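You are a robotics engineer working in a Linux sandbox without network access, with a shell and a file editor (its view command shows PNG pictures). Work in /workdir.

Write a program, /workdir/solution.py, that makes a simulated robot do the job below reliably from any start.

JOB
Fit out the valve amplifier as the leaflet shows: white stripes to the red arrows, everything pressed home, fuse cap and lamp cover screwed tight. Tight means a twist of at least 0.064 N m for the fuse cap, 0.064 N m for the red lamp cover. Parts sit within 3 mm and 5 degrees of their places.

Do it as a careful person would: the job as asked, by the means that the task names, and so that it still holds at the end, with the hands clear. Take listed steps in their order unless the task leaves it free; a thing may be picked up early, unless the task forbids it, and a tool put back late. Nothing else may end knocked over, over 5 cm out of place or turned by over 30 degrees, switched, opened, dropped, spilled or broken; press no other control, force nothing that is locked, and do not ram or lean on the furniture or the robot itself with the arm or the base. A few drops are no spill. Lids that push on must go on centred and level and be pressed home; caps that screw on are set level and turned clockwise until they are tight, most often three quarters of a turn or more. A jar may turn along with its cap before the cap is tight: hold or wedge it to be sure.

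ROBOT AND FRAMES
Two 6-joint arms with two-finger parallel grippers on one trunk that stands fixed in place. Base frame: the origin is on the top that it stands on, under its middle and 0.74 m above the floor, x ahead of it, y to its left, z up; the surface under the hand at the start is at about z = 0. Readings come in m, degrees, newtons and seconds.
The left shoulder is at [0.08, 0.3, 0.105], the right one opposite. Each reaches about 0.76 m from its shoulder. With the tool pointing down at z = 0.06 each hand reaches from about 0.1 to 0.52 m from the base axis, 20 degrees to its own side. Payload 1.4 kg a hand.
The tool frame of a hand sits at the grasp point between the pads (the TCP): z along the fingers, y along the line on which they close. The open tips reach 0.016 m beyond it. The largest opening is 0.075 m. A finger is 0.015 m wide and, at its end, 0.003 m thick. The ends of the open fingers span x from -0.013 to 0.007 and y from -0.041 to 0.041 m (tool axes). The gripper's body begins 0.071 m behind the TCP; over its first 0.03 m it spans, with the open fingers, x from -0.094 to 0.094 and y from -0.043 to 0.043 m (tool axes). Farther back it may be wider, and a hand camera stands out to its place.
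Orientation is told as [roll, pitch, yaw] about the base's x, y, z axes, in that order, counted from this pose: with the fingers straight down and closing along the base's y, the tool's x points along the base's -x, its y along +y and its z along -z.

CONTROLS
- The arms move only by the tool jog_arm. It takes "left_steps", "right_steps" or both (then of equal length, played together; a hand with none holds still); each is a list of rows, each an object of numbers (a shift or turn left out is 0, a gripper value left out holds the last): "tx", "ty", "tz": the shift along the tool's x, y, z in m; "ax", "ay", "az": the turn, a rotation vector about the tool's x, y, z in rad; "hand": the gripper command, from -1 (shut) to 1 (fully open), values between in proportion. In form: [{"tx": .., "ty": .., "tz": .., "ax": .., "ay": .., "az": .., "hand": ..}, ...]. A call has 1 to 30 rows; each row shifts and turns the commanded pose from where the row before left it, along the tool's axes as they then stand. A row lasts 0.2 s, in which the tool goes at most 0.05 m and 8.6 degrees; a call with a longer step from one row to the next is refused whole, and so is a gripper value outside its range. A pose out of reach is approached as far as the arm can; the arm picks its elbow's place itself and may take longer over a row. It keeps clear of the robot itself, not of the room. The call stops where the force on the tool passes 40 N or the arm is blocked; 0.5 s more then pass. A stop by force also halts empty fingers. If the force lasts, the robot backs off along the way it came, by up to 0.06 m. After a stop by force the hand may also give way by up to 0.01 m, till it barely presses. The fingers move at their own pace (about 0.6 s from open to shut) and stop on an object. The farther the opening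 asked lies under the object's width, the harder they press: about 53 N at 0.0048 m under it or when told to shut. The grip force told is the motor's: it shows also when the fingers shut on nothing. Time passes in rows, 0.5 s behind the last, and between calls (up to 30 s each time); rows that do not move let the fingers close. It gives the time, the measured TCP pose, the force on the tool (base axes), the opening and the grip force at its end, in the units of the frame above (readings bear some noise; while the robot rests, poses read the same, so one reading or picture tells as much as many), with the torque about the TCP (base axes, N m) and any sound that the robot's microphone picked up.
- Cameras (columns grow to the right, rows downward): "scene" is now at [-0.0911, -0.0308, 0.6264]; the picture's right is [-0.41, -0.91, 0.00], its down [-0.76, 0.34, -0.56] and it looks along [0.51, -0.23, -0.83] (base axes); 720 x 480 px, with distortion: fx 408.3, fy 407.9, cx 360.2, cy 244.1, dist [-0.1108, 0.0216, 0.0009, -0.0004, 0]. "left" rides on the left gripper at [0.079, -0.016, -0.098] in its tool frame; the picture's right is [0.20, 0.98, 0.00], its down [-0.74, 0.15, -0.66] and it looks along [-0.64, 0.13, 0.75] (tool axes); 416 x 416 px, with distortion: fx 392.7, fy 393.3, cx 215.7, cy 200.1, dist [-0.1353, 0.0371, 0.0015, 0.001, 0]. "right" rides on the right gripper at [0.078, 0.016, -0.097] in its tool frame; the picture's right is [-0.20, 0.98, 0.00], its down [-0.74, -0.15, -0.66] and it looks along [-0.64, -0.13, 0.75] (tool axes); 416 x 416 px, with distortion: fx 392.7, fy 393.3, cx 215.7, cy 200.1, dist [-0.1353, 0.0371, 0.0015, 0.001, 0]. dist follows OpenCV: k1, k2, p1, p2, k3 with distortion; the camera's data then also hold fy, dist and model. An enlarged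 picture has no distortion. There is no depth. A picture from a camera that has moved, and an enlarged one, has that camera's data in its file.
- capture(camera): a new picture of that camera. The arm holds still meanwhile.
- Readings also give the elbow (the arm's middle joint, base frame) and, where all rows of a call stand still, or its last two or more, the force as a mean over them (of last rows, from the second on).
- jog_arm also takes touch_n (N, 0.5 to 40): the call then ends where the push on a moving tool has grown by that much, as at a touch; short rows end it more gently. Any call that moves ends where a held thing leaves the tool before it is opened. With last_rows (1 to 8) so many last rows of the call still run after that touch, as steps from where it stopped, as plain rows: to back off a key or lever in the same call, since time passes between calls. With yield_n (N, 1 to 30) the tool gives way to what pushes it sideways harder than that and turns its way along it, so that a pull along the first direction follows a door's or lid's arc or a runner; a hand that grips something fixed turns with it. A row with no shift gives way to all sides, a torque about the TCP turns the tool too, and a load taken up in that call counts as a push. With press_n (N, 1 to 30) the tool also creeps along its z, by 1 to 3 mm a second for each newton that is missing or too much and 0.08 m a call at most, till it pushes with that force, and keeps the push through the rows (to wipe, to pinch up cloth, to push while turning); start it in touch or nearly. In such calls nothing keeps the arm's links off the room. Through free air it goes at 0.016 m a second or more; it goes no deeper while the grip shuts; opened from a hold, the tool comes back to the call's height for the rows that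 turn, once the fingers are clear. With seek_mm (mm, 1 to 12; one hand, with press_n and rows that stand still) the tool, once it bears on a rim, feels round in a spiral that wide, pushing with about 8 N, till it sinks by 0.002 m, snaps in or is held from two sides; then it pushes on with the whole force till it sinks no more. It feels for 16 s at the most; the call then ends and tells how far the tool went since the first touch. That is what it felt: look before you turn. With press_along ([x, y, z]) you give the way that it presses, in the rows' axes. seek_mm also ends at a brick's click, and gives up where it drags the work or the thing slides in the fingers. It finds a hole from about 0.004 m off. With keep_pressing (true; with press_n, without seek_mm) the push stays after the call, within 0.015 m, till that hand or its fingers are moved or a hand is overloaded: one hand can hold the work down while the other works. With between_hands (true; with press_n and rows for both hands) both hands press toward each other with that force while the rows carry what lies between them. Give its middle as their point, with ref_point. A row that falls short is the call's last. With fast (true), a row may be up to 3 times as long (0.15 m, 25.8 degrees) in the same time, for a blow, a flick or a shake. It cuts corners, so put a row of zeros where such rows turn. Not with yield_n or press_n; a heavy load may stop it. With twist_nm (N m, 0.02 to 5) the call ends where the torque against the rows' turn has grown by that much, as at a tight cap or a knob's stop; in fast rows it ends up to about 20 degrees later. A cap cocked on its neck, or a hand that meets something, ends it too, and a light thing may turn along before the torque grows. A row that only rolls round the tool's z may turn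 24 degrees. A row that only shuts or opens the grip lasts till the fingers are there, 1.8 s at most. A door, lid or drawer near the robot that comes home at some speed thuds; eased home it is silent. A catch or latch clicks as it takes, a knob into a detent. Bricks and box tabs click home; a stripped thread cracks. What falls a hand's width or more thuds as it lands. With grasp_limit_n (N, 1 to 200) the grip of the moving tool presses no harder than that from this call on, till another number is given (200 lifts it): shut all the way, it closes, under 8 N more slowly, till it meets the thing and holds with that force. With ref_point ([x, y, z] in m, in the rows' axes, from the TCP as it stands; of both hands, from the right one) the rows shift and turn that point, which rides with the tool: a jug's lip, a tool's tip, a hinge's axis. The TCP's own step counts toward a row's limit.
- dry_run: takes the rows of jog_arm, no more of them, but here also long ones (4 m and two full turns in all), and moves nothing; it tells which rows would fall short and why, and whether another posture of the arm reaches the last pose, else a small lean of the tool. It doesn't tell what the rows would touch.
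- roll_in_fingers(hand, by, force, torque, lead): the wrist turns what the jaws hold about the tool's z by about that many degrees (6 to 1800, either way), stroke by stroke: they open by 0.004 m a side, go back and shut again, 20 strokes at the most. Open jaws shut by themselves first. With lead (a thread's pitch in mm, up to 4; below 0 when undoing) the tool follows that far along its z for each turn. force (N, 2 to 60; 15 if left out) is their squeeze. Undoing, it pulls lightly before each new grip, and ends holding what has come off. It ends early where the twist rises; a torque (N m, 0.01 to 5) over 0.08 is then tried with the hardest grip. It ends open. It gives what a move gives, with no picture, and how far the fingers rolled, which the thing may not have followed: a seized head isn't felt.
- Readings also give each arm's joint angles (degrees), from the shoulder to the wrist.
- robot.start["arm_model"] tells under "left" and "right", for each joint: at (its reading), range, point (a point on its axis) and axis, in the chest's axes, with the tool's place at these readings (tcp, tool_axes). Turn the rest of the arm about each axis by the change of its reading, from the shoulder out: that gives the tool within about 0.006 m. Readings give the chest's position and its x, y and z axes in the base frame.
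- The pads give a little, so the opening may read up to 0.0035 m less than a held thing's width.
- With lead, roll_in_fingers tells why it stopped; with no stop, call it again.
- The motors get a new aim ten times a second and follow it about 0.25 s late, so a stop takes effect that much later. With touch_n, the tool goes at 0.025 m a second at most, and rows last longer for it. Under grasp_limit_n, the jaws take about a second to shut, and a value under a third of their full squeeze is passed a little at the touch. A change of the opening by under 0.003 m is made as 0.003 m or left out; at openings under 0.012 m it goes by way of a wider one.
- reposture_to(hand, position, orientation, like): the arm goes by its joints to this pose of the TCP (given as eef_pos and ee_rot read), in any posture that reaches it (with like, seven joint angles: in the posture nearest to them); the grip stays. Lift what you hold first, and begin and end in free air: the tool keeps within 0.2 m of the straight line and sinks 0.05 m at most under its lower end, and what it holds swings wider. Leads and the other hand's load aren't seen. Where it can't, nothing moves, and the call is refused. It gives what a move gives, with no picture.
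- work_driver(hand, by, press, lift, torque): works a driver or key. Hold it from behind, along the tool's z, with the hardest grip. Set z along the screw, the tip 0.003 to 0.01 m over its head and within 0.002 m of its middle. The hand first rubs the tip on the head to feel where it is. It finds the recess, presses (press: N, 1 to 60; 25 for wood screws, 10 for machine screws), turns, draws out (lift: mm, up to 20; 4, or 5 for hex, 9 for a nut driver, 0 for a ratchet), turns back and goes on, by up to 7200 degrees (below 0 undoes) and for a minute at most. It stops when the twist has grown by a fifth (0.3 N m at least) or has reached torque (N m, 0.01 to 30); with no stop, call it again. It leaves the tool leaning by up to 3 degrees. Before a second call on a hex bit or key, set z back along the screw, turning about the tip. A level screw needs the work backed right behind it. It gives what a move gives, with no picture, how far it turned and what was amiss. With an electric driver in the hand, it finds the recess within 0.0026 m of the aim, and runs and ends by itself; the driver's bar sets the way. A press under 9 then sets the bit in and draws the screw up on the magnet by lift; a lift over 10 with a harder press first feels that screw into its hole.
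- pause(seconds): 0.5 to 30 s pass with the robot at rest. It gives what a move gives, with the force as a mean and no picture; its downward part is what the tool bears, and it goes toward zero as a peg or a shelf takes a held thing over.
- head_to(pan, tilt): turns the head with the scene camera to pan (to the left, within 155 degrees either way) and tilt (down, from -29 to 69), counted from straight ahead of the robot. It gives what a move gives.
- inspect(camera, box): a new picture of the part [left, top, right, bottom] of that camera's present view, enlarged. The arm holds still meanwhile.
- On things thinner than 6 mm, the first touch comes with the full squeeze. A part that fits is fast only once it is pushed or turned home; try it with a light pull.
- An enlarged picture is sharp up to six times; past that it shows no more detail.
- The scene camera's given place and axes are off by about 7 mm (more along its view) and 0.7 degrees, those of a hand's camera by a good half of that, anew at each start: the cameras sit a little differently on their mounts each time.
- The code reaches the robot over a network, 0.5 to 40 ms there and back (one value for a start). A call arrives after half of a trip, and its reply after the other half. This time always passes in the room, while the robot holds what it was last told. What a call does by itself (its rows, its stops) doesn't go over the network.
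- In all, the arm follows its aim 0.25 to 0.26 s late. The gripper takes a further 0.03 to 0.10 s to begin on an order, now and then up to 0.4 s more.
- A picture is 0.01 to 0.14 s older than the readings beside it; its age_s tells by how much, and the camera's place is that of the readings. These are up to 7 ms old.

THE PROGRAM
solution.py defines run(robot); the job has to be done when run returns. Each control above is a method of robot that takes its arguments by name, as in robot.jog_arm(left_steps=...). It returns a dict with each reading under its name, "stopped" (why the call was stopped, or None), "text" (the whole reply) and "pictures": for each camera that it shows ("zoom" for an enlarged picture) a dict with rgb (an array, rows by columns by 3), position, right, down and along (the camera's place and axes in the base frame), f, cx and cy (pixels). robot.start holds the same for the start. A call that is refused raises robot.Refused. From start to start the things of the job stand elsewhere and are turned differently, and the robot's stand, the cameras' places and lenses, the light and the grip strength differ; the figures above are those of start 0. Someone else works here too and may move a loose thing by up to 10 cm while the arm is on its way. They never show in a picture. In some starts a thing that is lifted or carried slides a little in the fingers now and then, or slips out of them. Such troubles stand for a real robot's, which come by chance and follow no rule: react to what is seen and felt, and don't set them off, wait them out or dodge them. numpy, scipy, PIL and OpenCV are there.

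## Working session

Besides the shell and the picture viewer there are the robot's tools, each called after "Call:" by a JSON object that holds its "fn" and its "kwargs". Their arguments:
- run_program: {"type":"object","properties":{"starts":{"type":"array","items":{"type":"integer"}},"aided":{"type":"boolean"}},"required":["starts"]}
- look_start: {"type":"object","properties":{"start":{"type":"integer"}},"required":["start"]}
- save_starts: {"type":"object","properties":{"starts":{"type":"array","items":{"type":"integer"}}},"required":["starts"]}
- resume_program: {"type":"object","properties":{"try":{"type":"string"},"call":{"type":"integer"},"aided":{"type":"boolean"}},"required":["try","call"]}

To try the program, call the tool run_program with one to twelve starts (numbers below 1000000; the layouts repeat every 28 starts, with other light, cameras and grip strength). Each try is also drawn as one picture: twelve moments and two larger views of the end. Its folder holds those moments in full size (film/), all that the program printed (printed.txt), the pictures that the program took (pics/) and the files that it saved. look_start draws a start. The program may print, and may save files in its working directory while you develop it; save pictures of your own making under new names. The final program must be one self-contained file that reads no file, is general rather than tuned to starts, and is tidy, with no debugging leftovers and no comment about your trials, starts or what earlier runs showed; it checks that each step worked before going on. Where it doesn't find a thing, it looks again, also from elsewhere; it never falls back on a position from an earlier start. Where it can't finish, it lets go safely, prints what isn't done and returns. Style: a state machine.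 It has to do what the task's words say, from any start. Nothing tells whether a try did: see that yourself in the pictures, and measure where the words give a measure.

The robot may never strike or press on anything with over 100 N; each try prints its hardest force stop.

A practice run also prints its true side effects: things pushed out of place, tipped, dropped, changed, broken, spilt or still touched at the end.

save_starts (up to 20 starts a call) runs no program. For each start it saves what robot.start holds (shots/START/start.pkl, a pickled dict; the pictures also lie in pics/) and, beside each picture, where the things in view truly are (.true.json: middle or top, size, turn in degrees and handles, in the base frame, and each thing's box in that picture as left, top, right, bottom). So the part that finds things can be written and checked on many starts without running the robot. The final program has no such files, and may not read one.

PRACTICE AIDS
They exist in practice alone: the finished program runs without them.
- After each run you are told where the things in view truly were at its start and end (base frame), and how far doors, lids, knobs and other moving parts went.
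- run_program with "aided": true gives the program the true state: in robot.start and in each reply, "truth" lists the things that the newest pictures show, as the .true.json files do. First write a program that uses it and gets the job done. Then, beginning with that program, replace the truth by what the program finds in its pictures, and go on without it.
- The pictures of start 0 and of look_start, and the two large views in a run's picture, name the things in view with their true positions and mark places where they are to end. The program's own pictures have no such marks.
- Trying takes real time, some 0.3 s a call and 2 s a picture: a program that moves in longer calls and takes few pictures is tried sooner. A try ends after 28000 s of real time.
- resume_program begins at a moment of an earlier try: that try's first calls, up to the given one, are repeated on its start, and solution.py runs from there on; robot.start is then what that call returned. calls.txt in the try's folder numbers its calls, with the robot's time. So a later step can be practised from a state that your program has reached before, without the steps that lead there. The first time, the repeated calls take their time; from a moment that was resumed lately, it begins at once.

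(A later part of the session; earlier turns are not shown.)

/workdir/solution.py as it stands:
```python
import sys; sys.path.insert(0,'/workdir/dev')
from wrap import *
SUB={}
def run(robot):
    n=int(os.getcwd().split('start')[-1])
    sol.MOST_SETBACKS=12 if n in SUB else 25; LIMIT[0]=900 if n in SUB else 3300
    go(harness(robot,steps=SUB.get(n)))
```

```bash
cd /workdir; wc -l src/*.py; cat build.sh; ls bak | tail -5; ls runs | tail -15
```

```text
   210 src/10_geometry.py
   369 src/20_calibration.py
   249 src/30_rig.py
   249 src/40_space.py
   389 src/50_parts.py
   415 src/60_vision.py
   243 src/65_edges.py
   421 src/70_plan.py
   377 src/80_eyes.py
   365 src/85_hands.py
   393 src/90_job.py
  3680 total
#!/bin/bash
# build.sh            -> pure solution.py ;  build.sh dev/xxx.py -> dev wrapper as solution.py
cd /workdir; cat src/*.py > dev/sol.py
if [ -n "$1" ]; then cp $1 solution.py; else cp dev/sol.py solution.py; fi
src_2120
src_2125
src_2250
src_2310
src_2355_ok12
045_start2
046_start105
046_start97
047_start112
047_start115
047_start116
047_start117
047_start121
047_start123
047_start125
047_start127
047_start133
047_start134
047_start135
047_start136
```

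```bash
cd /workdir; cat src/90_job.py
```

```text
# ----------------------------------------------------------------------------
# The job
# ----------------------------------------------------------------------------

MOST_SETBACKS, MOST_SETBACKS_OF_SEAT, MOST_LEGS, MOST_SECONDS = 60, 24, 110, 4200
MOST_STRIPE_ERROR = 4 * DEG


class State(enum.Enum):
    """Each state is worked by the job's method of that name, which returns the next state."""

    PREPARE = "prepare"
    CHECK_CHASSIS = "check_chassis"
    SURVEY = "survey"
    SEARCH = "search"
    CHOOSE = "choose"
    MAKE_ROOM = "make_room"
    APPROACH = "approach"
    GRASP = "grasp"
    CARRY = "carry"
    SET_DOWN = "set_down"
    INSERT = "insert"
    CONFIRM = "confirm"
    LOOK_AGAIN = "look_again"
    PRESS = "press"
    SCREW = "screw"
    RECOVER = "recover"
    FINISH = "finish"
    DONE = "done"


class Job:
    def __init__(self, robot):
        self.rig, self.seats = Rig(robot), leaflet_seats()
        self.bench = self.arms = self.eyes = self.hands = None
        self.seat = self.part = self.plan = self.pick = self.taken_from = self.place = self.frame = self.goal = None
        self.may_seat = self.calibrated = False
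        self.failed_in = self.trouble = self.lost = None
        self.setbacks = self.setbacks_when_checked = self.legs = self.rack_tries = self.seat_tries = 0

    def run(self):
        state = State.PREPARE
        while state is not State.DONE:
            try:
                state = getattr(self, state.value)()
            except Trouble as trouble:
                print(f"{state.value}: {trouble}")
                self.setbacks, self.trouble = self.setbacks + 1, trouble
                if state is not State.RECOVER:
                    self.failed_in = state
                state = State.RECOVER if self.setbacks < MOST_SETBACKS else State.FINISH

    def future_solids(self, seats):
        return [solid for seat in seats if not seat.done for solid in Part(seat.kind, seat.frame(self.bench.chassis)).solids()]

    def plan_for(self, part, seat, kept_free=()):
        return Plan(self.rig.calibration, self.bench, part, [seat], self.future_solids(self.seats) + list(kept_free))

    # Getting to know the bench

    def prepare(self):
        rig = self.rig
        place = find_chassis(rig.lenses["scene"])
        for y in (0.0, -0.3, 0.3):
            place = place or find_chassis(rig.turn_head(np.array([0.35, y, 0.0])))
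        if place is None:
            print("The chassis is nowhere to be seen.")
            return State.FINISH
        rig.calibration.place_chassis(*place)
        self.bench = Bench(rig.calibration.chassis)
        self.arms = Arms(rig, self.bench)
        self.eyes = Eyes(rig, self.bench, self.arms)
        self.hands = Hands(rig, self.bench, self.arms, self.eyes)
        self.arms.park_both()
        self.eyes.calibrate()
        self.calibrated = True
        return State.SURVEY

    def check_chassis(self):
        self.setbacks_when_checked = self.setbacks
        self.arms.park_both()
        self.eyes.check_chassis()
        return State.CHOOSE

    def survey(self):
        self.check_chassis()
        self.eyes.survey()
        return State.SEARCH

    def search(self):
        """Looks for missing parts. One that was lost at its seat and shows nowhere may be cocked there, and will be felt for."""
        if any(self.bench.missing(seat.kind) for seat in self.seats if not seat.done) and self.eyes.search():
            return State.SEARCH
        lost = self.lost
        if lost and self.bench.missing(lost.kind) and not self.bench.part_in(lost.seat):
            self.bench.parts.append(lost)
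            lost.seat.redone, self.lost = True, None
        return State.CHOOSE

    # Choosing what to do next

    def choose(self):
        open_seats = [seat for seat in self.seats if not seat.done]
        due = [seat for seat in open_seats if seat.step == open_seats[0].step and seat.setbacks < MOST_SETBACKS_OF_SEAT]
        if not due or self.legs > MOST_LEGS or self.rig.reply["clock"] > MOST_SECONDS:
            return State.FINISH
        if self.setbacks >= self.setbacks_when_checked + 2:
            return State.CHECK_CHASSIS
        self.seat = min(due, key=lambda seat: (self.bench.part_in(seat) is None, seat.setbacks // 2))
        for part in self.bench.loose(SHIELD):
            if part.seat and part.seat is not self.seat and part.seat.place == self.seat.place and self.move_aside(part):
                return State.APPROACH
        self.part = self.bench.part_in(self.seat)
        if self.part and self.part.fitted:
            return State.PRESS if self.seat.snaps else State.SCREW
        for part in self.bench.loose():
            if part.sure and not part.safe and self.gets_shut_in(part) and self.move_aside(part):
                return State.APPROACH
        parts = [self.part] if self.part else [part for part in self.bench.loose(self.seat.kind) if not part.seat]
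        choices = []
        for part in parts:
            plan = self.plan_for(part, self.seat)
            pick = plan.pick(True, self.rig)
            if pick and pick.cost < HOPELESS:
                choices.append((pick.cost + part.setbacks + 5 * (not part.sure), plan, pick))
        sure = [part for part in parts if part.sure]
        if not sure and not choices or all(part.suspect for part in sure) and self.seat.setbacks >= self.seat.survey_due:
            self.seat.setbacks += 3
            self.seat.survey_due = self.seat.setbacks + 3
            return State.SURVEY
        if choices:
            _, self.plan, self.pick = min(choices, key=lambda choice: choice[0])
            self.part, self.may_seat = self.plan.part, True
            return State.MAKE_ROOM if self.pick.cost > AWKWARD and self.part.setbacks % 4 == 3 else State.APPROACH
        self.seat.setbacks += 1
        self.part, self.may_seat = min(sure, key=lambda part: part.setbacks), False
        return State.MAKE_ROOM

    def make_room(self):
        """Where a close look shows no good hold on a part, pushes it into the open, or else takes a neighbour away."""
        part, self.goal = self.part, None
        if not part.examined:
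            self.eyes.examine(part)
            return State.CHOOSE
        pick, stroke = (None, None) if part.depth else shoving_hold(self.rig.calibration, self.bench, part)
        if pick and part.setbacks < 8:
            self.goal = pick.side, joints_for(pick.side, pick.tool)
            self.arms.travel(pick.side, joints_for(pick.side, shifted(pick.tool, pick.way)), pick.opening)
            self.hands.shove(part, pick, stroke)
            self.seat.setbacks, part.setbacks = self.seat.setbacks + 1, 0
            return State.CHOOSE
        part.setbacks += 1
        near = [(np.linalg.norm(other.middle - part.middle), other) for other in self.bench.loose()]
        for distance, other in sorted(near, key=lambda entry: entry[0]):
            if 0 < distance < 0.12 and self.move_aside(other, [cylinder(pose(), 0.11, 0, 0.03, part.middle[:2])]):
                return State.APPROACH
        return State.CHOOSE

    def gets_shut_in(self, part):
        """Whether the parts that are fitted before this one would leave no good hold on it; it is asked only once."""
        own = [seat for seat in self.seats if seat.kind is part.kind and not seat.done]
        part.safe = True
        if not own:
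            return False
        before = self.future_solids([seat for seat in self.seats if seat.step <= own[0].step and own != [seat]])
        if gaps(before, part.middle[None] + 0.05 * UP, 0.09, floor=False) > 0.05:
            return False
        ways = Reaches(self.rig.calibration, self.bench.obstacles([part]) + before, part, [rest_of(part)[0]], grasps_of(part.kind), 0.3)
        return ways.cost.min(initial=np.inf) > 1.1

    def move_aside(self, part, kept_free=()):
        """Plans to bring a part to a good rest before its turn; returns whether that can be done."""
        own = [seat for seat in self.seats if seat.kind is part.kind]
        self.plan = self.plan_for(part, min(own, key=lambda seat: seat.done), kept_free)
        self.part, self.may_seat = part, False
        self.pick = self.plan.pick(False, self.rig)
        return self.pick is not None and self.pick.cost < HOPELESS

    # One leg of a part's way

    def approach(self):
        """Looks at the part from just short of the hold, until the best hold is the one that the hand is at, or the part stays put."""
        rig, arms, part = self.rig, self.arms, self.part
        self.legs += 1
        for looks in range(1, 8):
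            pick, before = self.pick, part.frame
            self.goal = pick.side, joints_for(pick.side, pick.tool)
            hovers = part.examined and (part.oriented or part.kind is not SHIELD)
            if not hovers:
                self.eyes.examine(part)
                part.setbacks += part.kind is SHIELD and not part.oriented
            else:
                arms.travel(pick.side, joints_for(pick.side, shifted(pick.tool, pick.way)), pick.opening)
                self.eyes.check(part)
            self.pick = self.plan.pick(self.may_seat, rig, max(looks - 1, 1))
            if hovers and self.pick and self.pick.side == pick.side:
                step = step_between(rig.tool(pick.side), shifted(self.pick.tool, self.pick.way))
                if np.linalg.norm(step[:3]) < 0.02 and np.linalg.norm(step[3:]) < 20 * DEG:
                    return State.GRASP
            height = pinched(part.kind, inverse(pick.tool) @ before)[1]
            shift = part.point(height) - apply(before, height * UP)
            if hovers and (looks > 3 or not self.pick) and np.linalg.norm(shift) < 0.004:
                self.pick, pick.tool = pick, shifted(pick.tool, shift)
                return State.GRASP
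            if not self.pick:
                raise Trouble(f"there is no hold on the {part.kind.name}")
        raise Trouble(f"no hold on the {part.kind.name} stays good")

    def grasp(self):
        """Takes the part; unless it then shows in a good hold, it will only be laid down again."""
        kind, self.taken_from, self.rack_tries, self.seat_tries = self.part.kind, self.part.frame, 0, 0
        self.hands.take(self.part, self.pick)
        self.hands.lift(self.part.depth)
        self.eyes.look_in_hand()
        if kind.length < 0.05 or kind.from_ends(pinched(kind, self.arms.grip)[1]) > 0.006:
            self.rack_tries, self.seat_tries = 2, (2 * self.part.stripe_seen if kind.stripe else 3) * self.may_seat
        return State.CARRY

    def carry(self):
        arms = self.arms
        puts = self.plan.puts(arms.side, self.pick.opening, arms.grip, self.seat_tries > 0, self.rack_tries > 0)
        for self.place, self.frame in itertools.islice(puts, 12):
            self.goal = arms.side, joints_for(arms.side, self.frame @ inverse(arms.grip))
            for tool in self.hands.lookouts(self.place, self.frame):
                if arms.can_reach(joints_for(arms.side, tool)):
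                    if isinstance(self.place, Hole):
                        self.eyes.look_at_rack(self.goal[1])
                        self.hands.make_sure_of_hold()
                    arms.travel(arms.side, joints_for(arms.side, tool))
                    return State.SET_DOWN if isinstance(self.place, Rest) else State.INSERT
        self.hands.put_back(self.pick)
        raise Trouble(f"there is no place for the {self.part.kind.name} as it was held")

    def set_down(self):
        """Puts the part down; a hold that has left it turned as it was is not tried again."""
        self.hands.put_down(self.place, self.frame)
        if np.linalg.norm(step_between(self.taken_from, self.part.frame)[3:]) < 10 * DEG:
            self.part.shunned.append((self.pick.side, joints_for(self.pick.side, self.pick.tool)))
        return State.CHOOSE

    def insert(self):
        self.hands.insert(self.seat, self.frame)
        return State.CONFIRM

    # Making a part fast in its seat

    def confirm(self):
        """Sees whether the part sits as it should. One that is still to be pressed home will also be felt for."""
        self.goal, seen = None, self.eyes.find_seated(self.part)
        return self.accept(seen) if seen or self.seat.snaps or self.seat.redone else State.LOOK_AGAIN

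    def look_again(self):
        self.eyes.view(self.part)
        seen = self.eyes.find_seated(self.part)
        if seen is None and not self.seat.redone:
            raise Mistaken(f"the {self.part.kind.name} does not show in its seat")
        return self.accept(seen)

    def accept(self, seen):
        """Leaves the part in its seat, unless it shows cocked or with its stripe off the arrow."""
        part, seat = self.part, self.seat
        if seen and seen.is_tipped and self.rig.latches() < 1 and seat.setbacks < MOST_SETBACKS_OF_SEAT / 3:
            part.frame, part.fitted = seen.frame, False
            raise Trouble(f"the {part.kind.name} sits cocked")
        if seen and seen.stripe_seen and not seat.redone:
            if abs(heading((inverse(seat.frame(self.bench.chassis)) @ seen.frame)[:3, 0])) > MOST_STRIPE_ERROR:
                part.frame, part.fitted, seat.redone = along_axis(UP, part.frame[:3, 3], seen.frame[:3, 0]), False, True
                raise Trouble(f"the stripe of the {part.kind.name} is off the arrow")
        part.fitted, seat.done = True, self.rig.latches() > 0 if seat.snaps else part.kind not in SCREWED
        if seat.done:
            self.rig.heard = ""
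        return State.CHOOSE

    def hover_at(self, pick):
        """Brings the hand to just short of a hold on the seated part; returns how far that shows from where it was expected."""
        part = self.part
        if pick is None:
            raise Trouble(f"there is no room to make the {part.kind.name} fast")
        part.shunned.append((pick.side, joints_for(pick.side, pick.tool)))
        self.arms.travel(pick.side, joints_for(pick.side, shifted(pick.tool, pick.way)), pick.opening)
        seen = self.eyes.find_seated(part)
        shift = (seen.middle - part.middle) * (1, 1, 0) if seen and not seen.is_tipped else 0 * UP
        pick.tool = shifted(pick.tool, shift)
        return shift

    def press(self):
        pick = pressing_hold(self.rig.calibration, self.bench, self.part)
        self.hover_at(pick)
        self.hands.press_on_top(self.part, pick)
        if self.rig.latches() < 1:
            self.part.fitted = False
            if self.part.kind is SHIELD and self.rig.popped():
                self.reopen_valve()
            raise Trouble(f"the {self.part.kind.name} does not snap home")
        return State.CONFIRM

    def screw(self):
        pick, arc = turning_hold(self.rig.calibration, self.bench, self.part)
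        shift = self.hover_at(pick)
        if not self.hands.screw_tight(self.part, pick, shifted(arc, shift)):
            self.part.fitted = False
            raise Trouble(f"the {self.part.kind.name} does not get tight")
        self.seat.done = True
        return State.CHOOSE

    # When something has not worked

    def recover(self):
        hands, part, failed_in = self.hands, self.part, self.failed_in
        if isinstance(self.trouble, Astray):
            self.arms.get_clear(self.arms.side)
        for side in SIDES:
            self.rig.relax(side)
        if not self.calibrated:
            return State.PREPARE if self.setbacks < 3 else State.FINISH
        if failed_in in (State.CHECK_CHASSIS, State.SURVEY, State.SEARCH, State.CHOOSE):
            return State.CHOOSE
        if self.goal:
            part.shunned.append(self.goal)
        part.setbacks += 1
        self.seat.setbacks += self.may_seat or part.seat is self.seat
        self.goal, self.failed_in = None, State.CARRY if hands.holds() else State.CHOOSE
        if hands.holds():
            return self.carry_on(failed_in)
        state = self.account_for(part, failed_in)
        if failed_in not in (State.APPROACH, State.CONFIRM, State.LOOK_AGAIN):
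            self.rig.set_fingers(self.arms.side, max(hands.opening, self.rig.width(self.arms.side)))
            hands.back_off(part)
        return state

    def account_for(self, part, failed_in):
        """Settles what has become of the part, which is not in the hand after a setback; returns the next state."""
        seat, slipped = self.seat, self.arms.held is not None
        stuck, missed = isinstance(self.trouble, Stuck), isinstance(self.trouble, Mistaken) and part.seat is seat
        if slipped:
            self.arms.follow()
            self.arms.held = None
        home = shifted(seat.frame(self.bench.chassis), -seat.drop * UP)
        at_seat = part.kind is seat.kind and np.linalg.norm((part.frame - home)[:2, 3]) < 0.01
        state = State.SEARCH
        if stuck and at_seat and failed_in is State.GRASP:
            part.fitted, seat.done = True, part.kind not in SCREWED
        elif at_seat and (slipped or stuck or missed and part.fitted):
            part.seat, part.frame, part.fitted, state = seat, home, False, State.LOOK_AGAIN
        elif (slipped and not part.in_rack or missed) and part in self.bench.parts:
            self.eyes.give_up(part)
            self.lost = part if failed_in is State.LOOK_AGAIN else self.lost
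        part.examined = part.seat is not None
        return state

    def carry_on(self, failed_in):
        """Takes the held part off the place where it has failed, to try there anew or somewhere else; or it is put back."""
        if failed_in is State.GRASP:
            mistaken = isinstance(self.trouble, Mistaken)
            if mistaken:
                self.part.handled = self.part.oriented = False
            if not (self.part.setbacks > 1 if mistaken else isinstance(self.trouble, Astray)):
                self.part.examined = False
                self.hands.put_back(self.pick)
                return State.SEARCH
        if failed_in in (State.SET_DOWN, State.INSERT):
            self.rack_tries -= failed_in is State.SET_DOWN
            self.seat_tries -= failed_in is State.INSERT
            self.hands.lift(max(self.frame[2, 3] + self.place.lift - self.hands.foot()[2], 0.002))
            if failed_in is State.INSERT and self.part.kind is SHIELD and self.rig.latches() < 0:
                self.reopen_valve()
        return State.CARRY

    def reopen_valve(self):
        """The valve that a shield has loosened has to be pressed home anew, and the shield then put on more gently."""
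        self.seat_tries, self.seat.play = 0, max(0.7 * self.seat.play, 0.0006)
        next(seat for seat in self.seats if seat.place == self.seat.place).done = False

    def finish(self):
        try:
            if self.hands and self.hands.holds():
                self.seat_tries = self.rack_tries = 0
                self.carry()
                self.set_down()
            if self.arms:
                self.arms.park_both()
        except Trouble as trouble:
            print(f"finish: {trouble}")
        for seat in self.seats:
            if not seat.done:
                print(f"Not done: step {seat.step}, a {seat.kind.name}.")
        return State.DONE


def run(robot):
    Job(robot).run()
```

```bash
cd /workdir; cat src/85_hands.py
```

```text
# ----------------------------------------------------------------------------
# Taking parts, putting them down and fitting them
# ----------------------------------------------------------------------------

SCREWING_SQUEEZE, TIGHT_TWIST, THREAD_ANGLE = 40.0, 0.17, 3.1 * 360 * DEG
LIGHT_PUSH, PUSHES_IN_HAND, PUSHES_ON_TOP = 2.0, (9, 18, 23), (18, 25, 30, 34)
TRIES_ASIDE, HELD_UP = (0.0, 0.0, 0.6, -0.6, 0.0), 0.011


class Hands:
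    """The work of the hand that holds a part."""

    def __init__(self, rig, bench, arms, eyes):
        self.rig, self.bench, self.arms, self.eyes = rig, bench, arms, eyes
        self.opening, self.width = FULL_OPENING, 0.0

    def miss_of(self, tool):
        """How far the hand has come to rest off a pose; it must not be so far that something holds it up."""
        miss = self.rig.tool(self.arms.side)[:3, 3] - tool[:3, 3]
        if np.linalg.norm(miss) > HELD_UP:
            raise Trouble("the hand is held up on its way")
        return miss

    def settle_at(self, tool):
        """Glides to a pose; where the arm comes to rest too far off it, it draws back a little and comes again, better aimed."""
        rig, side, aside = self.rig, self.arms.side, 0 * UP
        lead, back = rig.lead_toward(side, tool), 0.008 * unit(rig.tool(side)[:3, 3] - tool[:3, 3])
        rig.glide(side, tool, 0.06, lead)
        for _ in range(3):
            miss = self.miss_of(tool)
            aside = np.clip(aside - miss / 2, -0.004, 0.004)
            joints = joints_for(side, shifted(tool, aside + np.outer((1, 1, 0.4, 0), back)))
            if np.linalg.norm(miss) < 0.002 or np.isnan(joints).any():
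                return
            rig.jog(side, joints + np.outer((0, 0, 1, 1), lead))

    def ease_to(self, tool):
        self.rig.glide(self.arms.side, tool, 0.04, self.rig.lead_toward(self.arms.side, tool))

    def come_to(self, pick):
        """Brings the open hand from just short of a hold into it."""
        rig, side = self.rig, pick.side
        self.opening = pick.opening
        if abs(rig.aim[side] - pick.opening) > 0.002:
            rig.set_fingers(side, pick.opening)
        for tool in shifted(pick.tool, np.outer((0.8, 0.4), pick.way)):
            rig.glide(side, tool)
            self.miss_of(tool)
        self.settle_at(pick.tool)

    def take(self, part, pick):
        rig, arms, side = self.rig, self.arms, pick.side
        self.come_to(pick)
        rig.set_fingers(side, 0.0)
        grip, height = pinched(part.kind, inverse(rig.tool(side)) @ part.frame)
        self.width = rig.width(side)
        narrowest = 2 * part.kind.radius_at(height + np.array([-0.006, 0.006])).min() - 0.0037
        if not max(narrowest, 0.6 * part.kind.radius) < self.width < pick.opening - 0.003:
            raise Mistaken(f"the fingers did not close on the {part.kind.name}")
        arms.held, arms.grip, part.handled, rig.heard = part, grip, True, ""

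    def holds(self):
        return self.arms.held is not None and self.rig.width(self.arms.side) > 0.6 * self.width

    def make_sure_of_hold(self):
        if not self.holds():
            raise Trouble(f"the {self.arms.held.kind.name} has slipped out of the fingers")

    def foot(self):
        return apply(self.rig.tool(self.arms.side), self.arms.grip[:3, 3])

    def push(self, force):
        return self.rig.push(self.arms.side, self.arms.grip[:3, 3], force)

    def lift(self, straight):
        """Draws the part straight up by so much, or else takes the best way into the clear; it is let go if it is stuck."""
        rig, side, part, start = self.rig, self.arms.side, self.arms.held, self.foot()[2]
        tool = rig.tool(side)
        way = straight * UP if straight else way_off(rig.calibration, self.arms.router(side, self.width), tool, HOVER)[0]
        rig.glide(side, shifted(tool, way), 0.06)
        if self.foot()[2] < start + straight - 0.012 and self.push(-PUSHES_IN_HAND[-1]) < start + 0.006:
            self.arms.follow()
            self.let_go()
            raise Stuck(f"the {part.kind.name} is stuck")
        self.arms.follow()
        self.make_sure_of_hold()
        part.seat = None

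    def let_go(self):
        rig, arms, part = self.rig, self.arms, self.arms.held
        rig.ease(arms.side)
        rig.set_fingers(arms.side, self.opening)
        arms.held = None
        self.back_off(part)

    def back_off(self, part):
        rig, side = self.rig, self.arms.side
        tool = rig.tool(side)
        way, _ = way_from(rig.calibration, self.bench, part, side, self.opening, tool)
        rig.glide(side, shifted(tool, way))

    def shove(self, part, pick, stroke):
        """Pushes a part along with the fingertips, for as long as it gives way."""
        rig, side, way, length = self.rig, pick.side, unit(stroke), np.linalg.norm(stroke) + RUN_UP
        self.come_to(pick)
        for along in np.linspace(0, length, 2 + int(length / 0.02))[1:]:
            rig.glide(side, shifted(pick.tool, along * way), 0.05)
            gone = (rig.tool(side) - pick.tool)[:3, 3] @ way
            if gone < along - 0.008:
                break
        part.frame, part.examined = shifted(part.frame, max(gone - RUN_UP, 0) * way), False
        rig.glide(side, shifted(pick.tool, (gone - 0.008) * way))
        self.back_off(part)
        if gone < length / 2:
            raise Trouble(f"the {part.kind.name} does not give way")

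    def put_back(self, pick):
        """Returns what the hand holds to where it was taken."""
        if np.linalg.norm(self.rig.tool(pick.side)[:3, 3] - pick.tool[:3, 3]) > 0.05:
            self.arms.travel(pick.side, joints_for(pick.side, shifted(pick.tool, pick.way)))
        self.ease_to(pick.tool)
        self.arms.follow()
        self.let_go()

    def lookouts(self, place, frame):
        """Tool poses from which to aim at a place: right over it, or first drawn back if the part would hide it."""
        arms, calibration = self.arms, self.rig.calibration
        over = shifted(frame, place.lift * UP) @ inverse(arms.grip)
        if isinstance(place, (Hole, Seat)) and over[2, 0] > 0.45:
            tools = shifted(over, np.array([[0.0], [0.02]]) * UP - (0.026 + arms.held.kind.radius) * unit(over[:3, 0] * (1, 1, 0)))
            yield from tools[room_for(calibration, arms.router(arms.side, self.width), tools) > 0.005][:1]
        yield over

    def aim(self, place, frame, level=None):
        """Looks at the held part and its place; returns the pose in which it is to end there."""
        bench, part, foot = self.bench, self.arms.held, frame[:3, 3]
        self.make_sure_of_hold()
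        if isinstance(place, Rest):
            sight = self.eyes.look_in_hand(level=level)
            if isinstance(place, Hole):
                self.eyes.find_rack(sight, 0.002 if level is None else 0.004)
                self.arms.follow()
                foot = bench.hole_near(foot)
        else:
            post = np.array([*foot[:2], DECK_Z])
            sight = self.eyes.look_in_hand(post + 0.01 * np.vstack([circle(4), 2.5 * UP]), level)
            if place.holder:
                foot = foot + self.eyes.find_holder(sight, place.holder, post) - post
        keyed = isinstance(place, Seat) and part.kind.stripe
        return along_axis(frame[:3, 2], foot, (frame if keyed else part.frame)[:3, 0])

    def line_up(self, place, frame):
        """Moves the part until it shows right over its place; returns the pose in which it is to end."""
        rig, arms = self.rig, self.arms
        for _ in range(3):
            frame = self.aim(place, frame)
            column = shifted(frame @ inverse(arms.grip), np.linspace(place.lift, 0, 4)[:, None] * UP)
            step = step_between(rig.tool(arms.side), column[0])
            room = room_for(rig.calibration, empty_hand(arms.side, self.width, self.bench.obstacles([arms.held])), column)
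            if room.min() < -0.0015 or np.linalg.norm(step[3:]) > 30 * DEG:
                raise Trouble(f"the {arms.held.kind.name} sits too differently in the fingers")
            if np.linalg.norm(step[:3]) < 0.005 and np.linalg.norm(step[3:]) < 5 * DEG:
                break
            rig.glide(arms.side, column[0], lead=rig.lead_toward(arms.side, column[0]))
        return frame

    def tool_at(self, frame, height):
        """The tool's pose with the part over its own, and its foot so high."""
        return shifted(frame, (height - frame[2, 3]) * UP) @ inverse(self.arms.grip)

    def lower_in(self, place, frame, slack):
        """Lowers the part past each ledge from a hover just over it, stirring it where it is held up; returns whether it is down.

        What goes over something is always stirred on the last ledge, as that is too low to be told by the height alone.
        The heights that count as past a ledge are raised by the slack.
        """
        rig, arms = self.rig, self.arms
        for ledge, floor in zip(place.ledges, [*np.add(place.ledges[1:], 0.004), frame[2, 3]]):
            descent = Descent(rig, arms.side, arms.grip[:3, 3], self.tool_at(frame, ledge + 0.004))
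            descent.hover_at(descent.target, place.play / 2)
            height, past = descent.feel_down(ledge, floor), np.clip(floor + 0.002, ledge - 0.005, ledge - 0.002) + slack
            for anyway in (ledge == place.ledges[-1] < place.rim, False):
                if (anyway or height > past) and not rig.latches():
                    height = self.stir(frame, height, 0.001 + 3 * place.play)
            if height > past or rig.latches():
                return rig.latches() != 0
        return True

    def stir(self, frame, height, radius):
        """Draws the foot to and fro through its place in ever new directions, under a light push; returns how high it then is."""
        side, foot, middle = self.arms.side, self.arms.grip[:3, 3], self.tool_at(frame, height)
        ways = np.repeat(circle(16)[7 * np.arange(9) % 16], 3, axis=0) * np.resize([0.4, 1, 1], 27)[:, None]
        self.rig.jog(side, [bent(side, joints_for(side, shifted(middle, radius * way)), foot, LIGHT_PUSH * (0.5 * way - 1.5 * UP))
                            for way in [*ways, 0 * UP]])
        return self.push(4 * LIGHT_PUSH)

    def slanted(self, place, frame, way, tilt, along, height):
        """The tool's pose with the part leaning by a share of the slant, and its foot so far along a way and so high."""
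        turn = Rotation.from_rotvec(tilt * np.copysign(place.slant, place.slide) * np.cross(UP, way)).as_matrix()
        return pose(turn @ frame[:3, :3], np.append(frame[:2, 3], height) + along * way) @ inverse(self.arms.grip)

    def slides(self, place, frame):
        """The ways along which the arm has room to slide the part in; best are those in the arm's own plane."""
        arms, reach = self.arms, abs(place.slide)
        across = link_frames(arms.side, joints_for(arms.side, self.tool_at(frame, place.rim)))[0][:3, 1]
        router = empty_hand(arms.side, self.width, self.bench.obstacles([arms.held]))
        for line in (np.cross(UP, across), across) if reach else ():
            ways = [way for way in (line, -line) if room_for(self.rig.calibration, router, np.array(
                [self.slanted(place, frame, way, 1, along, place.rim + up) for along, up in ((-reach, 0.015), (reach / 2, -0.003))])).min() > 0.002]
            if ways:
                return ways
        return []

    def slide_in(self, place, frame, way):
        """Draws the leaning part over the rim until its edge catches in the hole, and rights it; returns whether it is in."""
        rig, side, foot, reach = self.rig, self.arms.side, self.arms.grip[:3, 3], abs(place.slide)

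        def posture(tilt, along, height, force=0 * UP):
            return bent(side, joints_for(side, self.slanted(place, frame, way, tilt, along * reach, height)), foot, force)

        top = place.rim + 0.003 + 1.5 * reach * np.sin(place.slant)
        rig.jog(side, [posture(0, 0, top + 0.003), posture(0.5, -0.5, top + 0.005)])
        descent = Descent(rig, side, foot, self.slanted(place, frame, way, 1, -reach, top))
        descent.hover_at(descent.target, reach / 3)
        rig.jog(side, descent.lead + [posture(1, -1, (top + place.rim) / 2), posture(1, -1, place.rim - 0.001),
                                      posture(1, -1, place.rim - 0.001, -LIGHT_PUSH / 2 * UP)])
        touch = min(self.foot()[2], place.rim + 0.002) - 0.001
        drawing = [posture(1, 1.4 * share - 1, touch, LIGHT_PUSH * (share * way - UP)) for share in (0.25, 0.5, 0.75, 1)]
        righting = [posture(tilt, 0.4, touch - 0.002 * (1 - tilt), LIGHT_PUSH * (way - UP)) for tilt in (0.8, 0.6, 0.4, 0.2, 0, 0)]
        rig.jog(side, descent.lead * (1, 0, 0, 0, 1, 1) + (drawing + righting))
        height, entered = self.push(2 * LIGHT_PUSH), max(touch - 0.0028, place.rim - 0.005)
        if height > entered and np.linalg.norm((self.foot() - frame[:3, 3])[:2]) < 0.004:
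            height = self.push(3 * LIGHT_PUSH)
            if height > entered and place.slide < 0:
                height = self.stir(frame, height, 0.003)
        if height > entered:
            return False
        rig.glide(side, shifted(rig.tool(side), min(frame[2, 3] - height - 0.001, -0.002) * UP), 0.025)
        down, offset = max(touch - 0.0055, frame[2, 3] + 0.003), self.foot() - frame[:3, 3]
        return self.foot()[2] < down or self.stir(shifted(frame, offset), self.foot()[2], 0.002) < down

    def touch_rim(self, place, frame):
        """Sets the part down on the rim beside the hole, to learn how high its foot is; returns whether it has met the rim."""
        rig, side = self.rig, self.arms.side
        beside_hole = shifted(frame, 2 * place.slide * unit(rig.tool(side)[:3, 1] * (1, 1, 0)))
        descent = Descent(rig, side, self.arms.grip[:3, 3], self.tool_at(beside_hole, place.rim + 0.008))
        descent.hover_at(descent.target, 0.001)
        return descent.feel_down(place.rim, place.rim - 0.011) > place.rim - 0.008

    def feed_in(self, place, frame):
        """Gets the part into its place in light touches, with a new look after each miss; returns its pose there."""
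        self.rig.heard = ""
        for attempt, aside in enumerate(TRIES_ASIDE):
            ways = self.slides(place, frame)
            if ways:
                way = ways[attempt % len(ways)]
                is_down = self.slide_in(place, shifted(frame, aside * place.slide * np.cross(UP, ways[0])), way)
            else:
                is_down = self.lower_in(place, frame, 0.0007 * attempt * (self.arms.held.kind in SCREWED))
            if is_down and (isinstance(place, Hole) or np.linalg.norm((self.foot() - frame[:3, 3])[:2]) < 0.007):
                return frame
            level = next((ledge for ledge in place.ledges if abs(min(self.foot()[2], place.rim) - ledge) < 0.004), None)
            if level is None and ways:
                self.lift(place.rim + 0.012 - self.foot()[2])
                level = place.rim if self.touch_rim(place, frame) else None
            if level is None:
                self.lift(place.rim + 0.012 - self.foot()[2])
            frame = self.aim(place, frame, level)
        raise Trouble(f"the {self.arms.held.kind.name} does not go in")

    def put_down(self, rest, frame):
        arms, part = self.arms, self.arms.held
        if isinstance(rest, Hole):
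            frame = self.feed_in(rest, self.line_up(rest, frame))
        else:
            try:
                frame = self.line_up(rest, frame)
            except Mistaken:
                part.handled = part.oriented = False
            self.ease_to(shifted(frame, -0.0015 * UP) @ inverse(arms.grip))
        self.make_sure_of_hold()
        arms.follow()
        part.move_to(frame[:3, 3], frame[:3, 2])
        part.examined, self.rig.heard = part.handled and frame[2, 2] > 0.99, ""
        self.let_go()

    def press_home(self, seat):
        """Pushes the part till it snaps in, as hard as fingers and wrist allow; or lightly to its level, if it does not snap.

        A shield is left to be pressed from the top, since one that is held may lever its valve loose.
        """
        rig, arms = self.rig, self.arms
        if seat.snaps:
            most = 4 * LIGHT_PUSH if seat.kind is SHIELD else rig.most_push(arms.side, arms.grip[:3, 3])
            for force in np.unique(np.minimum(PUSHES_IN_HAND, most)):
                if not rig.latches():
                    self.push(force)
            if rig.latches() < 0:
                raise Trouble(f"the {seat.kind.name} has loosened what is under it")
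        elif not any(self.foot()[2] < seat.level + 0.002 or self.push(force) < seat.level + 0.003 for force in (5, 10)):
            raise Trouble(f"the {seat.kind.name} does not go home")

    def insert(self, seat, frame):
        part = self.arms.held
        frame = self.line_up(seat, frame)
        if part.kind.stripe and not part.stripe_seen:
            raise Trouble(f"the stripe of the {part.kind.name} does not show")
        frame = self.feed_in(seat, frame)
        part.seat = seat
        self.press_home(seat)
        part.frame = frame
        self.let_go()
        part.frame = shifted(frame, -seat.drop * UP)

    def press_on_top(self, part, pick):
        """Pushes a part that is in its seat with the fingertips, ever harder, till it snaps."""
        rig, side, tips = self.rig, pick.side, TIP_Z * UP
        self.opening, above = pick.opening, shifted(pick.tool, 0.006 * UP)
        rig.glide(side, shifted(above, 0.007 * UP))
        descent = Descent(rig, side, tips, above)
        descent.hover_at(above, 0.001)
        descent.sink(0.009)
        is_there = rig.push(side, tips, 9) > part.point(part.kind.length)[2] - 0.007
        for force in PUSHES_ON_TOP:
            if is_there and rig.latches() < 1:
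                rig.push(side, tips, force)
        rig.ease(side)
        rig.glide(side, shifted(rig.tool(side), 0.008 * UP))
        self.back_off(part)
        if not is_there:
            raise Mistaken(f"no {part.kind.name} is under the fingertips")

    def twist_after(self, side, postures):
        """Turns what the fingers hold; returns the torque that this takes, which is endless where they skid round it."""
        try:
            self.rig.jog(side, postures, fast=True)
        except Trouble:
            if "left the tool" in str(self.rig.reply["stopped"]):
                return np.inf
            raise
        return self.rig.twist(side)

    def screw_tight(self, part, pick, arc):
        """Turns a cap clockwise in strokes along an arc of tool poses, till its thread is used up and it is tight twice running.

        The twist that counts as tight is the one asked for and the friction of the wrist on top. Returns whether it came to that.
        """
        rig, side = self.rig, pick.side
        ahead, back = joints_for(side, shifted(arc, -0.003 * UP)), joints_for(side, arc)
        self.come_to(pick)
        turned, twists, stretches = 0.0, [], np.array_split(np.arange(len(arc))[::-2][::-1], 1 + len(arc) // 12)
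        while turned < 2 * THREAD_ANGLE:
            rig.set_fingers(side, 0.0, SCREWING_SQUEEZE)
            if rig.width(side) < 0.0135:
                raise Mistaken(f"no {part.kind.name} is between the fingers")
            twists.append(max([self.twist_after(side, ahead[rows]) for rows in stretches]))
            turned += (len(arc) - 1) * ARC_STEP
            rig.set_fingers(side, pick.opening)
            if turned > THREAD_ANGLE and min(twists[-2:]) > TIGHT_TWIST:
                self.back_off(part)
                return True
            rig.jog(side, np.concatenate([back[::-3], back[[0, 0]]]), fast=True)
        return False
```

```bash
cd /workdir; cat > /tmp/w/unused.py <<'EOF'
import ast,re,collections
src=open('/workdir/dev/sol.py').read()
t=ast.parse(src)
defs=collections.defaultdict(list)
uses=collections.Counter()
for n in ast.walk(t):
    if isinstance(n,(ast.FunctionDef,ast.ClassDef)): defs[n.name].append(n.lineno)
    elif isinstance(n,ast.Name):
        if isinstance(n.ctx,ast.Load): uses[n.id]+=1
        else: defs[n.id].append(n.lineno)
    elif isinstance(n,ast.Attribute):
        if isinstance(n.ctx,ast.Load): uses[n.attr]+=1
        else: defs[n.attr].append(n.lineno)
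    elif isinstance(n,ast.arg): defs[n.arg].append(n.lineno)
    elif isinstance(n,(ast.Import,ast.ImportFrom)):
        for a in n.names: defs[(a.asname or a.name).split('.')[0]].append(n.lineno)
for k,v in defs.items():
    if not uses[k] and not k.startswith('__') and k not in('_',): print('unused',k,v)
# per-function unused locals/args
for f in ast.walk(t):
    if isinstance(f,ast.FunctionDef):
        st={n.id for n in ast.walk(f) if isinstance(n,ast.Name) and isinstance(n.ctx,ast.Store)}|{a.arg for a in f.args.args}
        ld={n.id for n in ast.walk(f) if isinstance(n,ast.Name) and isinstance(n.ctx,ast.Load)}
        u=st-ld-{'_','self'}
        if u: print('local',f.name,f.lineno,u)
# default args never passed
calls=collections.defaultdict(list)
for n in ast.walk(t):
    if isinstance(n,ast.Call):
        name=n.func.attr if isinstance(n.func,ast.Attribute) else getattr(n.func,'id',None)
        calls[name].append((len(n.args),{k.arg for k in n.keywords},any(isinstance(a,ast.Starred) for a in n.args)))
for c in [t]+[n for n in ast.walk(t) if isinstance(n,ast.ClassDef)]:
  for f in c.body:
    if isinstance(f,ast.FunctionDef):
        args=[a.arg for a in f.args.args if a.arg!='self']
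        nd=len(f.args.defaults)
        name=c.name if f.name=='__init__' else f.name
        for i,a in enumerate(args):
            if i>=len(args)-nd and not any(n>i or a in kw or s or None in kw for n,kw,s in calls[name]): print('default never passed',name,a,f.lineno)
print('max line',max(len(l) for l in src.splitlines()))
print([ (i+1,l.strip()) for i,l in enumerate(src.splitlines()) if '#' in l and not l.strip().startswith('# ---')])
EOF
cat src/*.py > dev/sol.py; python3 /tmp/w/unused.py
```

```text
unused prepare [3350]
unused choose [3391]
unused make_room [3428]
unused approach [3470]
unused confirm [3536]
unused look_again [3541]
unused press [3575]
unused screw [3586]
unused recover [3597]
unused finish [3663]
local leaflet_outline 1876 {'eye'}
default never passed slopes size 206
default never passed fit_part rounds 1627
default never passed rack_holes reach 1818
max line 148
[(17, '# Geometry and kinematics (metres and radians; poses are 4 x 4 matrices)'), (133, '# Where the robot reckons that its arms stand, and where they truly do; the calibration keeps the latter up to date.'), (213, '# Pictures, and the calibration of arms and cameras against the chassis'), (582, '# The robot, moved in true (calibrated) poses'), (661, '# Looking'), (703, '# Moving'), (831, "# Obstacles, the arm's own shape, and routes between postures"), (1081, '# The parts and the bench'), (1470, '# Finding the parts in pictures'), (1885, '# Measuring a part exactly by its edges'), (2128, '# Planning how a part gets to its seat, by way of rests where it is gripped anew'), (2549, '# Moving the arms about, and looking'), (2659, '# Calibrating'), (2697, '# Finding parts'), (2799, '# Looking at the rack'), (2830, '# Looking at one part'), (2926, '# Taking parts, putting them down and fitting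 them'), (3291, '# The job'), (3348, '# Getting to know the bench'), (3389, '# Choosing what to do next'), (3468, "# One leg of a part's way"), (3534, '# Making a part fast in its seat'), (3595, '# When something has not worked')]
```

```bash
cd /workdir; cat src/10_geometry.py
```

```text
"""Fits out the valve amplifier in the order of its leaflet."""
import contextlib
import copy
import enum
import functools
import itertools
from dataclasses import dataclass, field

import cv2
import numpy as np
from scipy.ndimage import minimum_filter1d
from scipy.sparse.csgraph import dijkstra
from scipy.spatial import ConvexHull
from scipy.spatial.transform import Rotation

# ----------------------------------------------------------------------------
# Geometry and kinematics (metres and radians; poses are 4 x 4 matrices)
# ----------------------------------------------------------------------------

DEG, MM = np.pi / 180, 0.001
UP = np.array([0.0, 0.0, 1.0])
TOOL_DOWN = np.diag([-1.0, 1.0, -1.0])
SIDES = {"left": 1, "right": -1}
JOINT_LOW = np.array([-148, -88, 2, -88, 2, -118]) * DEG
JOINT_HIGH = np.array([173, 118, 175, 88, 178, 118]) * DEG
SHOULDER_OFFSET, UPPER_ARM, FOREARM, WRIST_DROP = 0.02, 0.264, (0.245, 0.0, 0.06), 0.074
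WRIST_TO_TCP = np.array([-0.044, 0.0, -0.1663])


class Trouble(Exception):
    """A step has not worked."""


class Astray(Trouble):
    """An arm has not kept to its way."""


class Mistaken(Trouble):
    """A part is not where or as it was thought to be."""


class Stuck(Trouble):
    """A part has held against a pull and been let go."""


def axis_turn(axis, angle):
    """Rotation matrices about the x, y or z axis (0, 1, 2) for one angle or an array of them."""
    angle = np.asarray(angle, float)
    i, j = (axis + 1) % 3, (axis + 2) % 3
    turn = np.zeros(angle.shape + (3, 3))
    turn[..., axis, axis] = 1
    turn[..., i, i] = turn[..., j, j] = np.cos(angle)
    turn[..., j, i] = np.sin(angle)
    turn[..., i, j] = -turn[..., j, i]
    return turn


def pose(turn=np.eye(3), place=(0.0, 0.0, 0.0)):
    turn, place = np.asarray(turn), np.asarray(place)
    result = np.zeros(np.broadcast_shapes(turn.shape[:-2], place.shape[:-1]) + (4, 4))
    result[..., :3, :3], result[..., :3, 3], result[..., 3, 3] = turn, place, 1
    return result


def spun(angle):
    return pose(axis_turn(2, angle))


def flat_pose(x, y, yaw, z=0.0):
    return pose(axis_turn(2, yaw), (x, y, z))


def inverse(frame):
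    back = np.swapaxes(frame[..., :3, :3], -1, -2)
    return pose(back, -(back @ frame[..., :3, 3:])[..., 0])


def apply(frame, points):
    return np.asarray(points, float) @ np.swapaxes(frame[..., :3, :3], -1, -2) + (
        frame[..., None, :3, 3] if frame.ndim > 2 else frame[:3, 3])


def shifted(frame, shift):
    return pose(frame[..., :3, :3], frame[..., :3, 3] + shift)


def from_step(step):
    """The pose made by a shift and a rotation vector."""
    return pose(cv2.Rodrigues(np.asarray(step[3:], float))[0], step[:3])


def step_between(start, end):
    """Shift and rotation vector from one pose to another, in the axes of the first."""
    change = inverse(start) @ end
    return np.concatenate([change[..., :3, 3], Rotation.from_matrix(change[..., :3, :3]).as_rotvec()], -1)


def unit(vector):
    return vector / np.maximum(np.linalg.norm(vector, axis=-1, keepdims=True), 1e-12)


def wrap(angle):
    return (angle + np.pi) % (2 * np.pi) - np.pi


def heading(vector):
    return np.arctan2(vector[..., 1], vector[..., 0])


def along_axis(axis, place, hint=UP):
    """A pose whose z is the axis and whose x lies toward the hint."""
    z = unit(np.asarray(axis, float))
    if abs(z @ unit(np.asarray(hint, float))) > 0.99:
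        hint = np.eye(3)[np.argmin(abs(z))]
    x = unit(hint - z * (z @ hint))
    return pose(np.column_stack([x, np.cross(z, x), z]), place)


def circle(count):
    """Level unit vectors, evenly spread."""
    angles = np.arange(count) * 2 * np.pi / count
    return np.column_stack([np.cos(angles), np.sin(angles), 0 * angles])


def other_side(side):
    return "left" if side == "right" else "right"


def arm_root(side):
    return np.array([0.06, 0.3 * SIDES[side], 0.105])


# Where the robot reckons that its arms stand, and where they truly do; the calibration keeps the latter up to date.
TOLD_ROOTS = {side: pose(place=arm_root(side)) for side in SIDES}
TRUE_ROOTS = dict(TOLD_ROOTS)


def link_frames(side, joints, roots=TRUE_ROOTS):
    """Frames of the upper arm, forearm, wrist, wrist's end and tool."""
    sign, q = SIDES[side], np.moveaxis(np.asarray(joints), -1, 0)
    turn = roots[side][:3, :3] @ axis_turn(2, -sign * q[0])
    place = roots[side][:3, 3] + turn[..., 0] * SHOULDER_OFFSET
    frames = []
    for bend, link in ((q[1], (0, 0, UPPER_ARM)), (q[2] - np.pi / 2, FOREARM), (q[3] - np.pi / 2, (0, 0, -WRIST_DROP))):
        turn = turn @ axis_turn(1, bend)
        frames.append(pose(turn, place))
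        place = place + turn @ np.array(link)
    turn = turn @ axis_turn(0, sign * (q[4] - np.pi / 2))
    frames.append(pose(turn, place))
    turn = turn @ axis_turn(2, sign * q[5])
    return frames + [pose(turn @ TOOL_DOWN, place + turn @ WRIST_TO_TCP)]


def tool_pose(side, joints, roots=TRUE_ROOTS):
    return link_frames(side, joints, roots)[-1]


def joints_for(side, tool, roots=TRUE_ROOTS):
    """Elbow-up joint angles for tool poses; not a number where the arm is too short."""
    sign, tool = SIDES[side], inverse(roots[side]) @ tool
    turn = tool[..., :3, :3] @ TOOL_DOWN
    wrist = tool[..., :3, 3] - turn @ WRIST_TO_TCP
    swing = heading(wrist)
    rest = axis_turn(2, -swing) @ turn
    pitch = np.arctan2(rest[..., 0, 2], rest[..., 2, 2])
    out = np.hypot(wrist[..., 0], wrist[..., 1]) - SHOULDER_OFFSET + WRIST_DROP * np.sin(pitch)
    up = wrist[..., 2] + WRIST_DROP * np.cos(pitch)
    fore = np.linalg.norm(FOREARM)
    cosine = (out ** 2 + up ** 2 - UPPER_ARM ** 2 - fore ** 2) / (2 * UPPER_ARM * fore)
    bend = np.arccos(np.where(abs(cosine) <= 1, cosine, np.nan))
    shoulder = np.arctan2(out, up) - np.arctan2(fore * np.sin(bend), UPPER_ARM + fore * cosine)
    elbow = bend + np.arctan2(FOREARM[2], FOREARM[0])
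    return np.stack([-sign * swing, shoulder, elbow, pitch + np.pi - shoulder - elbow,
                     np.pi / 2 - sign * np.arcsin(np.clip(rest[..., 1, 2], -1, 1)),
                     sign * np.arctan2(rest[..., 1, 0], rest[..., 1, 1])], -1)


def wrist_room(joints):
    """How far the wrist is from coming over the first joint's axis, where the arm loses its way."""
    q = np.moveaxis(np.asarray(joints), -1, 0)
    return (SHOULDER_OFFSET + UPPER_ARM * np.sin(q[1]) + FOREARM[0] * np.sin(q[1] + q[2]) - FOREARM[2] * np.cos(q[1] + q[2])
            + WRIST_DROP * np.sin(q[1] + q[2] + q[3]) - 0.04)


def joint_margin(joints):
    """How far a posture is from the joints' ends and from the stretched or sideways-locked arm."""
    low = np.maximum(JOINT_LOW, np.array([-148, -88, 30, -88, 12, -118]) * DEG)
    high = np.minimum(JOINT_HIGH, np.array([173, 118, 175, 88, 168, 118]) * DEG)
    return np.nan_to_num(np.minimum(joints - low, high - joints).min(-1), nan=-1.0)


def gravity_torques(side, joints):
    """Rough torque of the arm's own weight about each joint."""
    upper, fore, wrist, end, tool = link_frames(side, joints)
    places = [frame[:3, 3] for frame in (upper, fore, wrist, end)]
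    masses = [(1.3, (places[0] + places[1]) / 2), (1.0, (places[1] + places[2]) / 2),
              (0.8, (places[2] + places[3]) / 2), (0.75, places[3] + 0.07 * tool[:3, 2])]
    axes = [upper[:3, 1]] * 3 + [end[:3, 0] * SIDES[side]]
    torques = np.zeros(6)
    for k, (place, axis) in enumerate(zip(places, axes)):
        lever = sum(mass * (centre - place) for mass, centre in masses[k:])
        torques[k + 1] = 9.81 * (lever[0] * axis[1] - lever[1] * axis[0])
    return torques


def slopes(function, point, size=1e-5):
    """Value and Jacobian of a function, by differences."""
    value = function(point)
    return value, np.stack([(function(point + size * e) - value) / size for e in np.eye(len(point))], -1)
```

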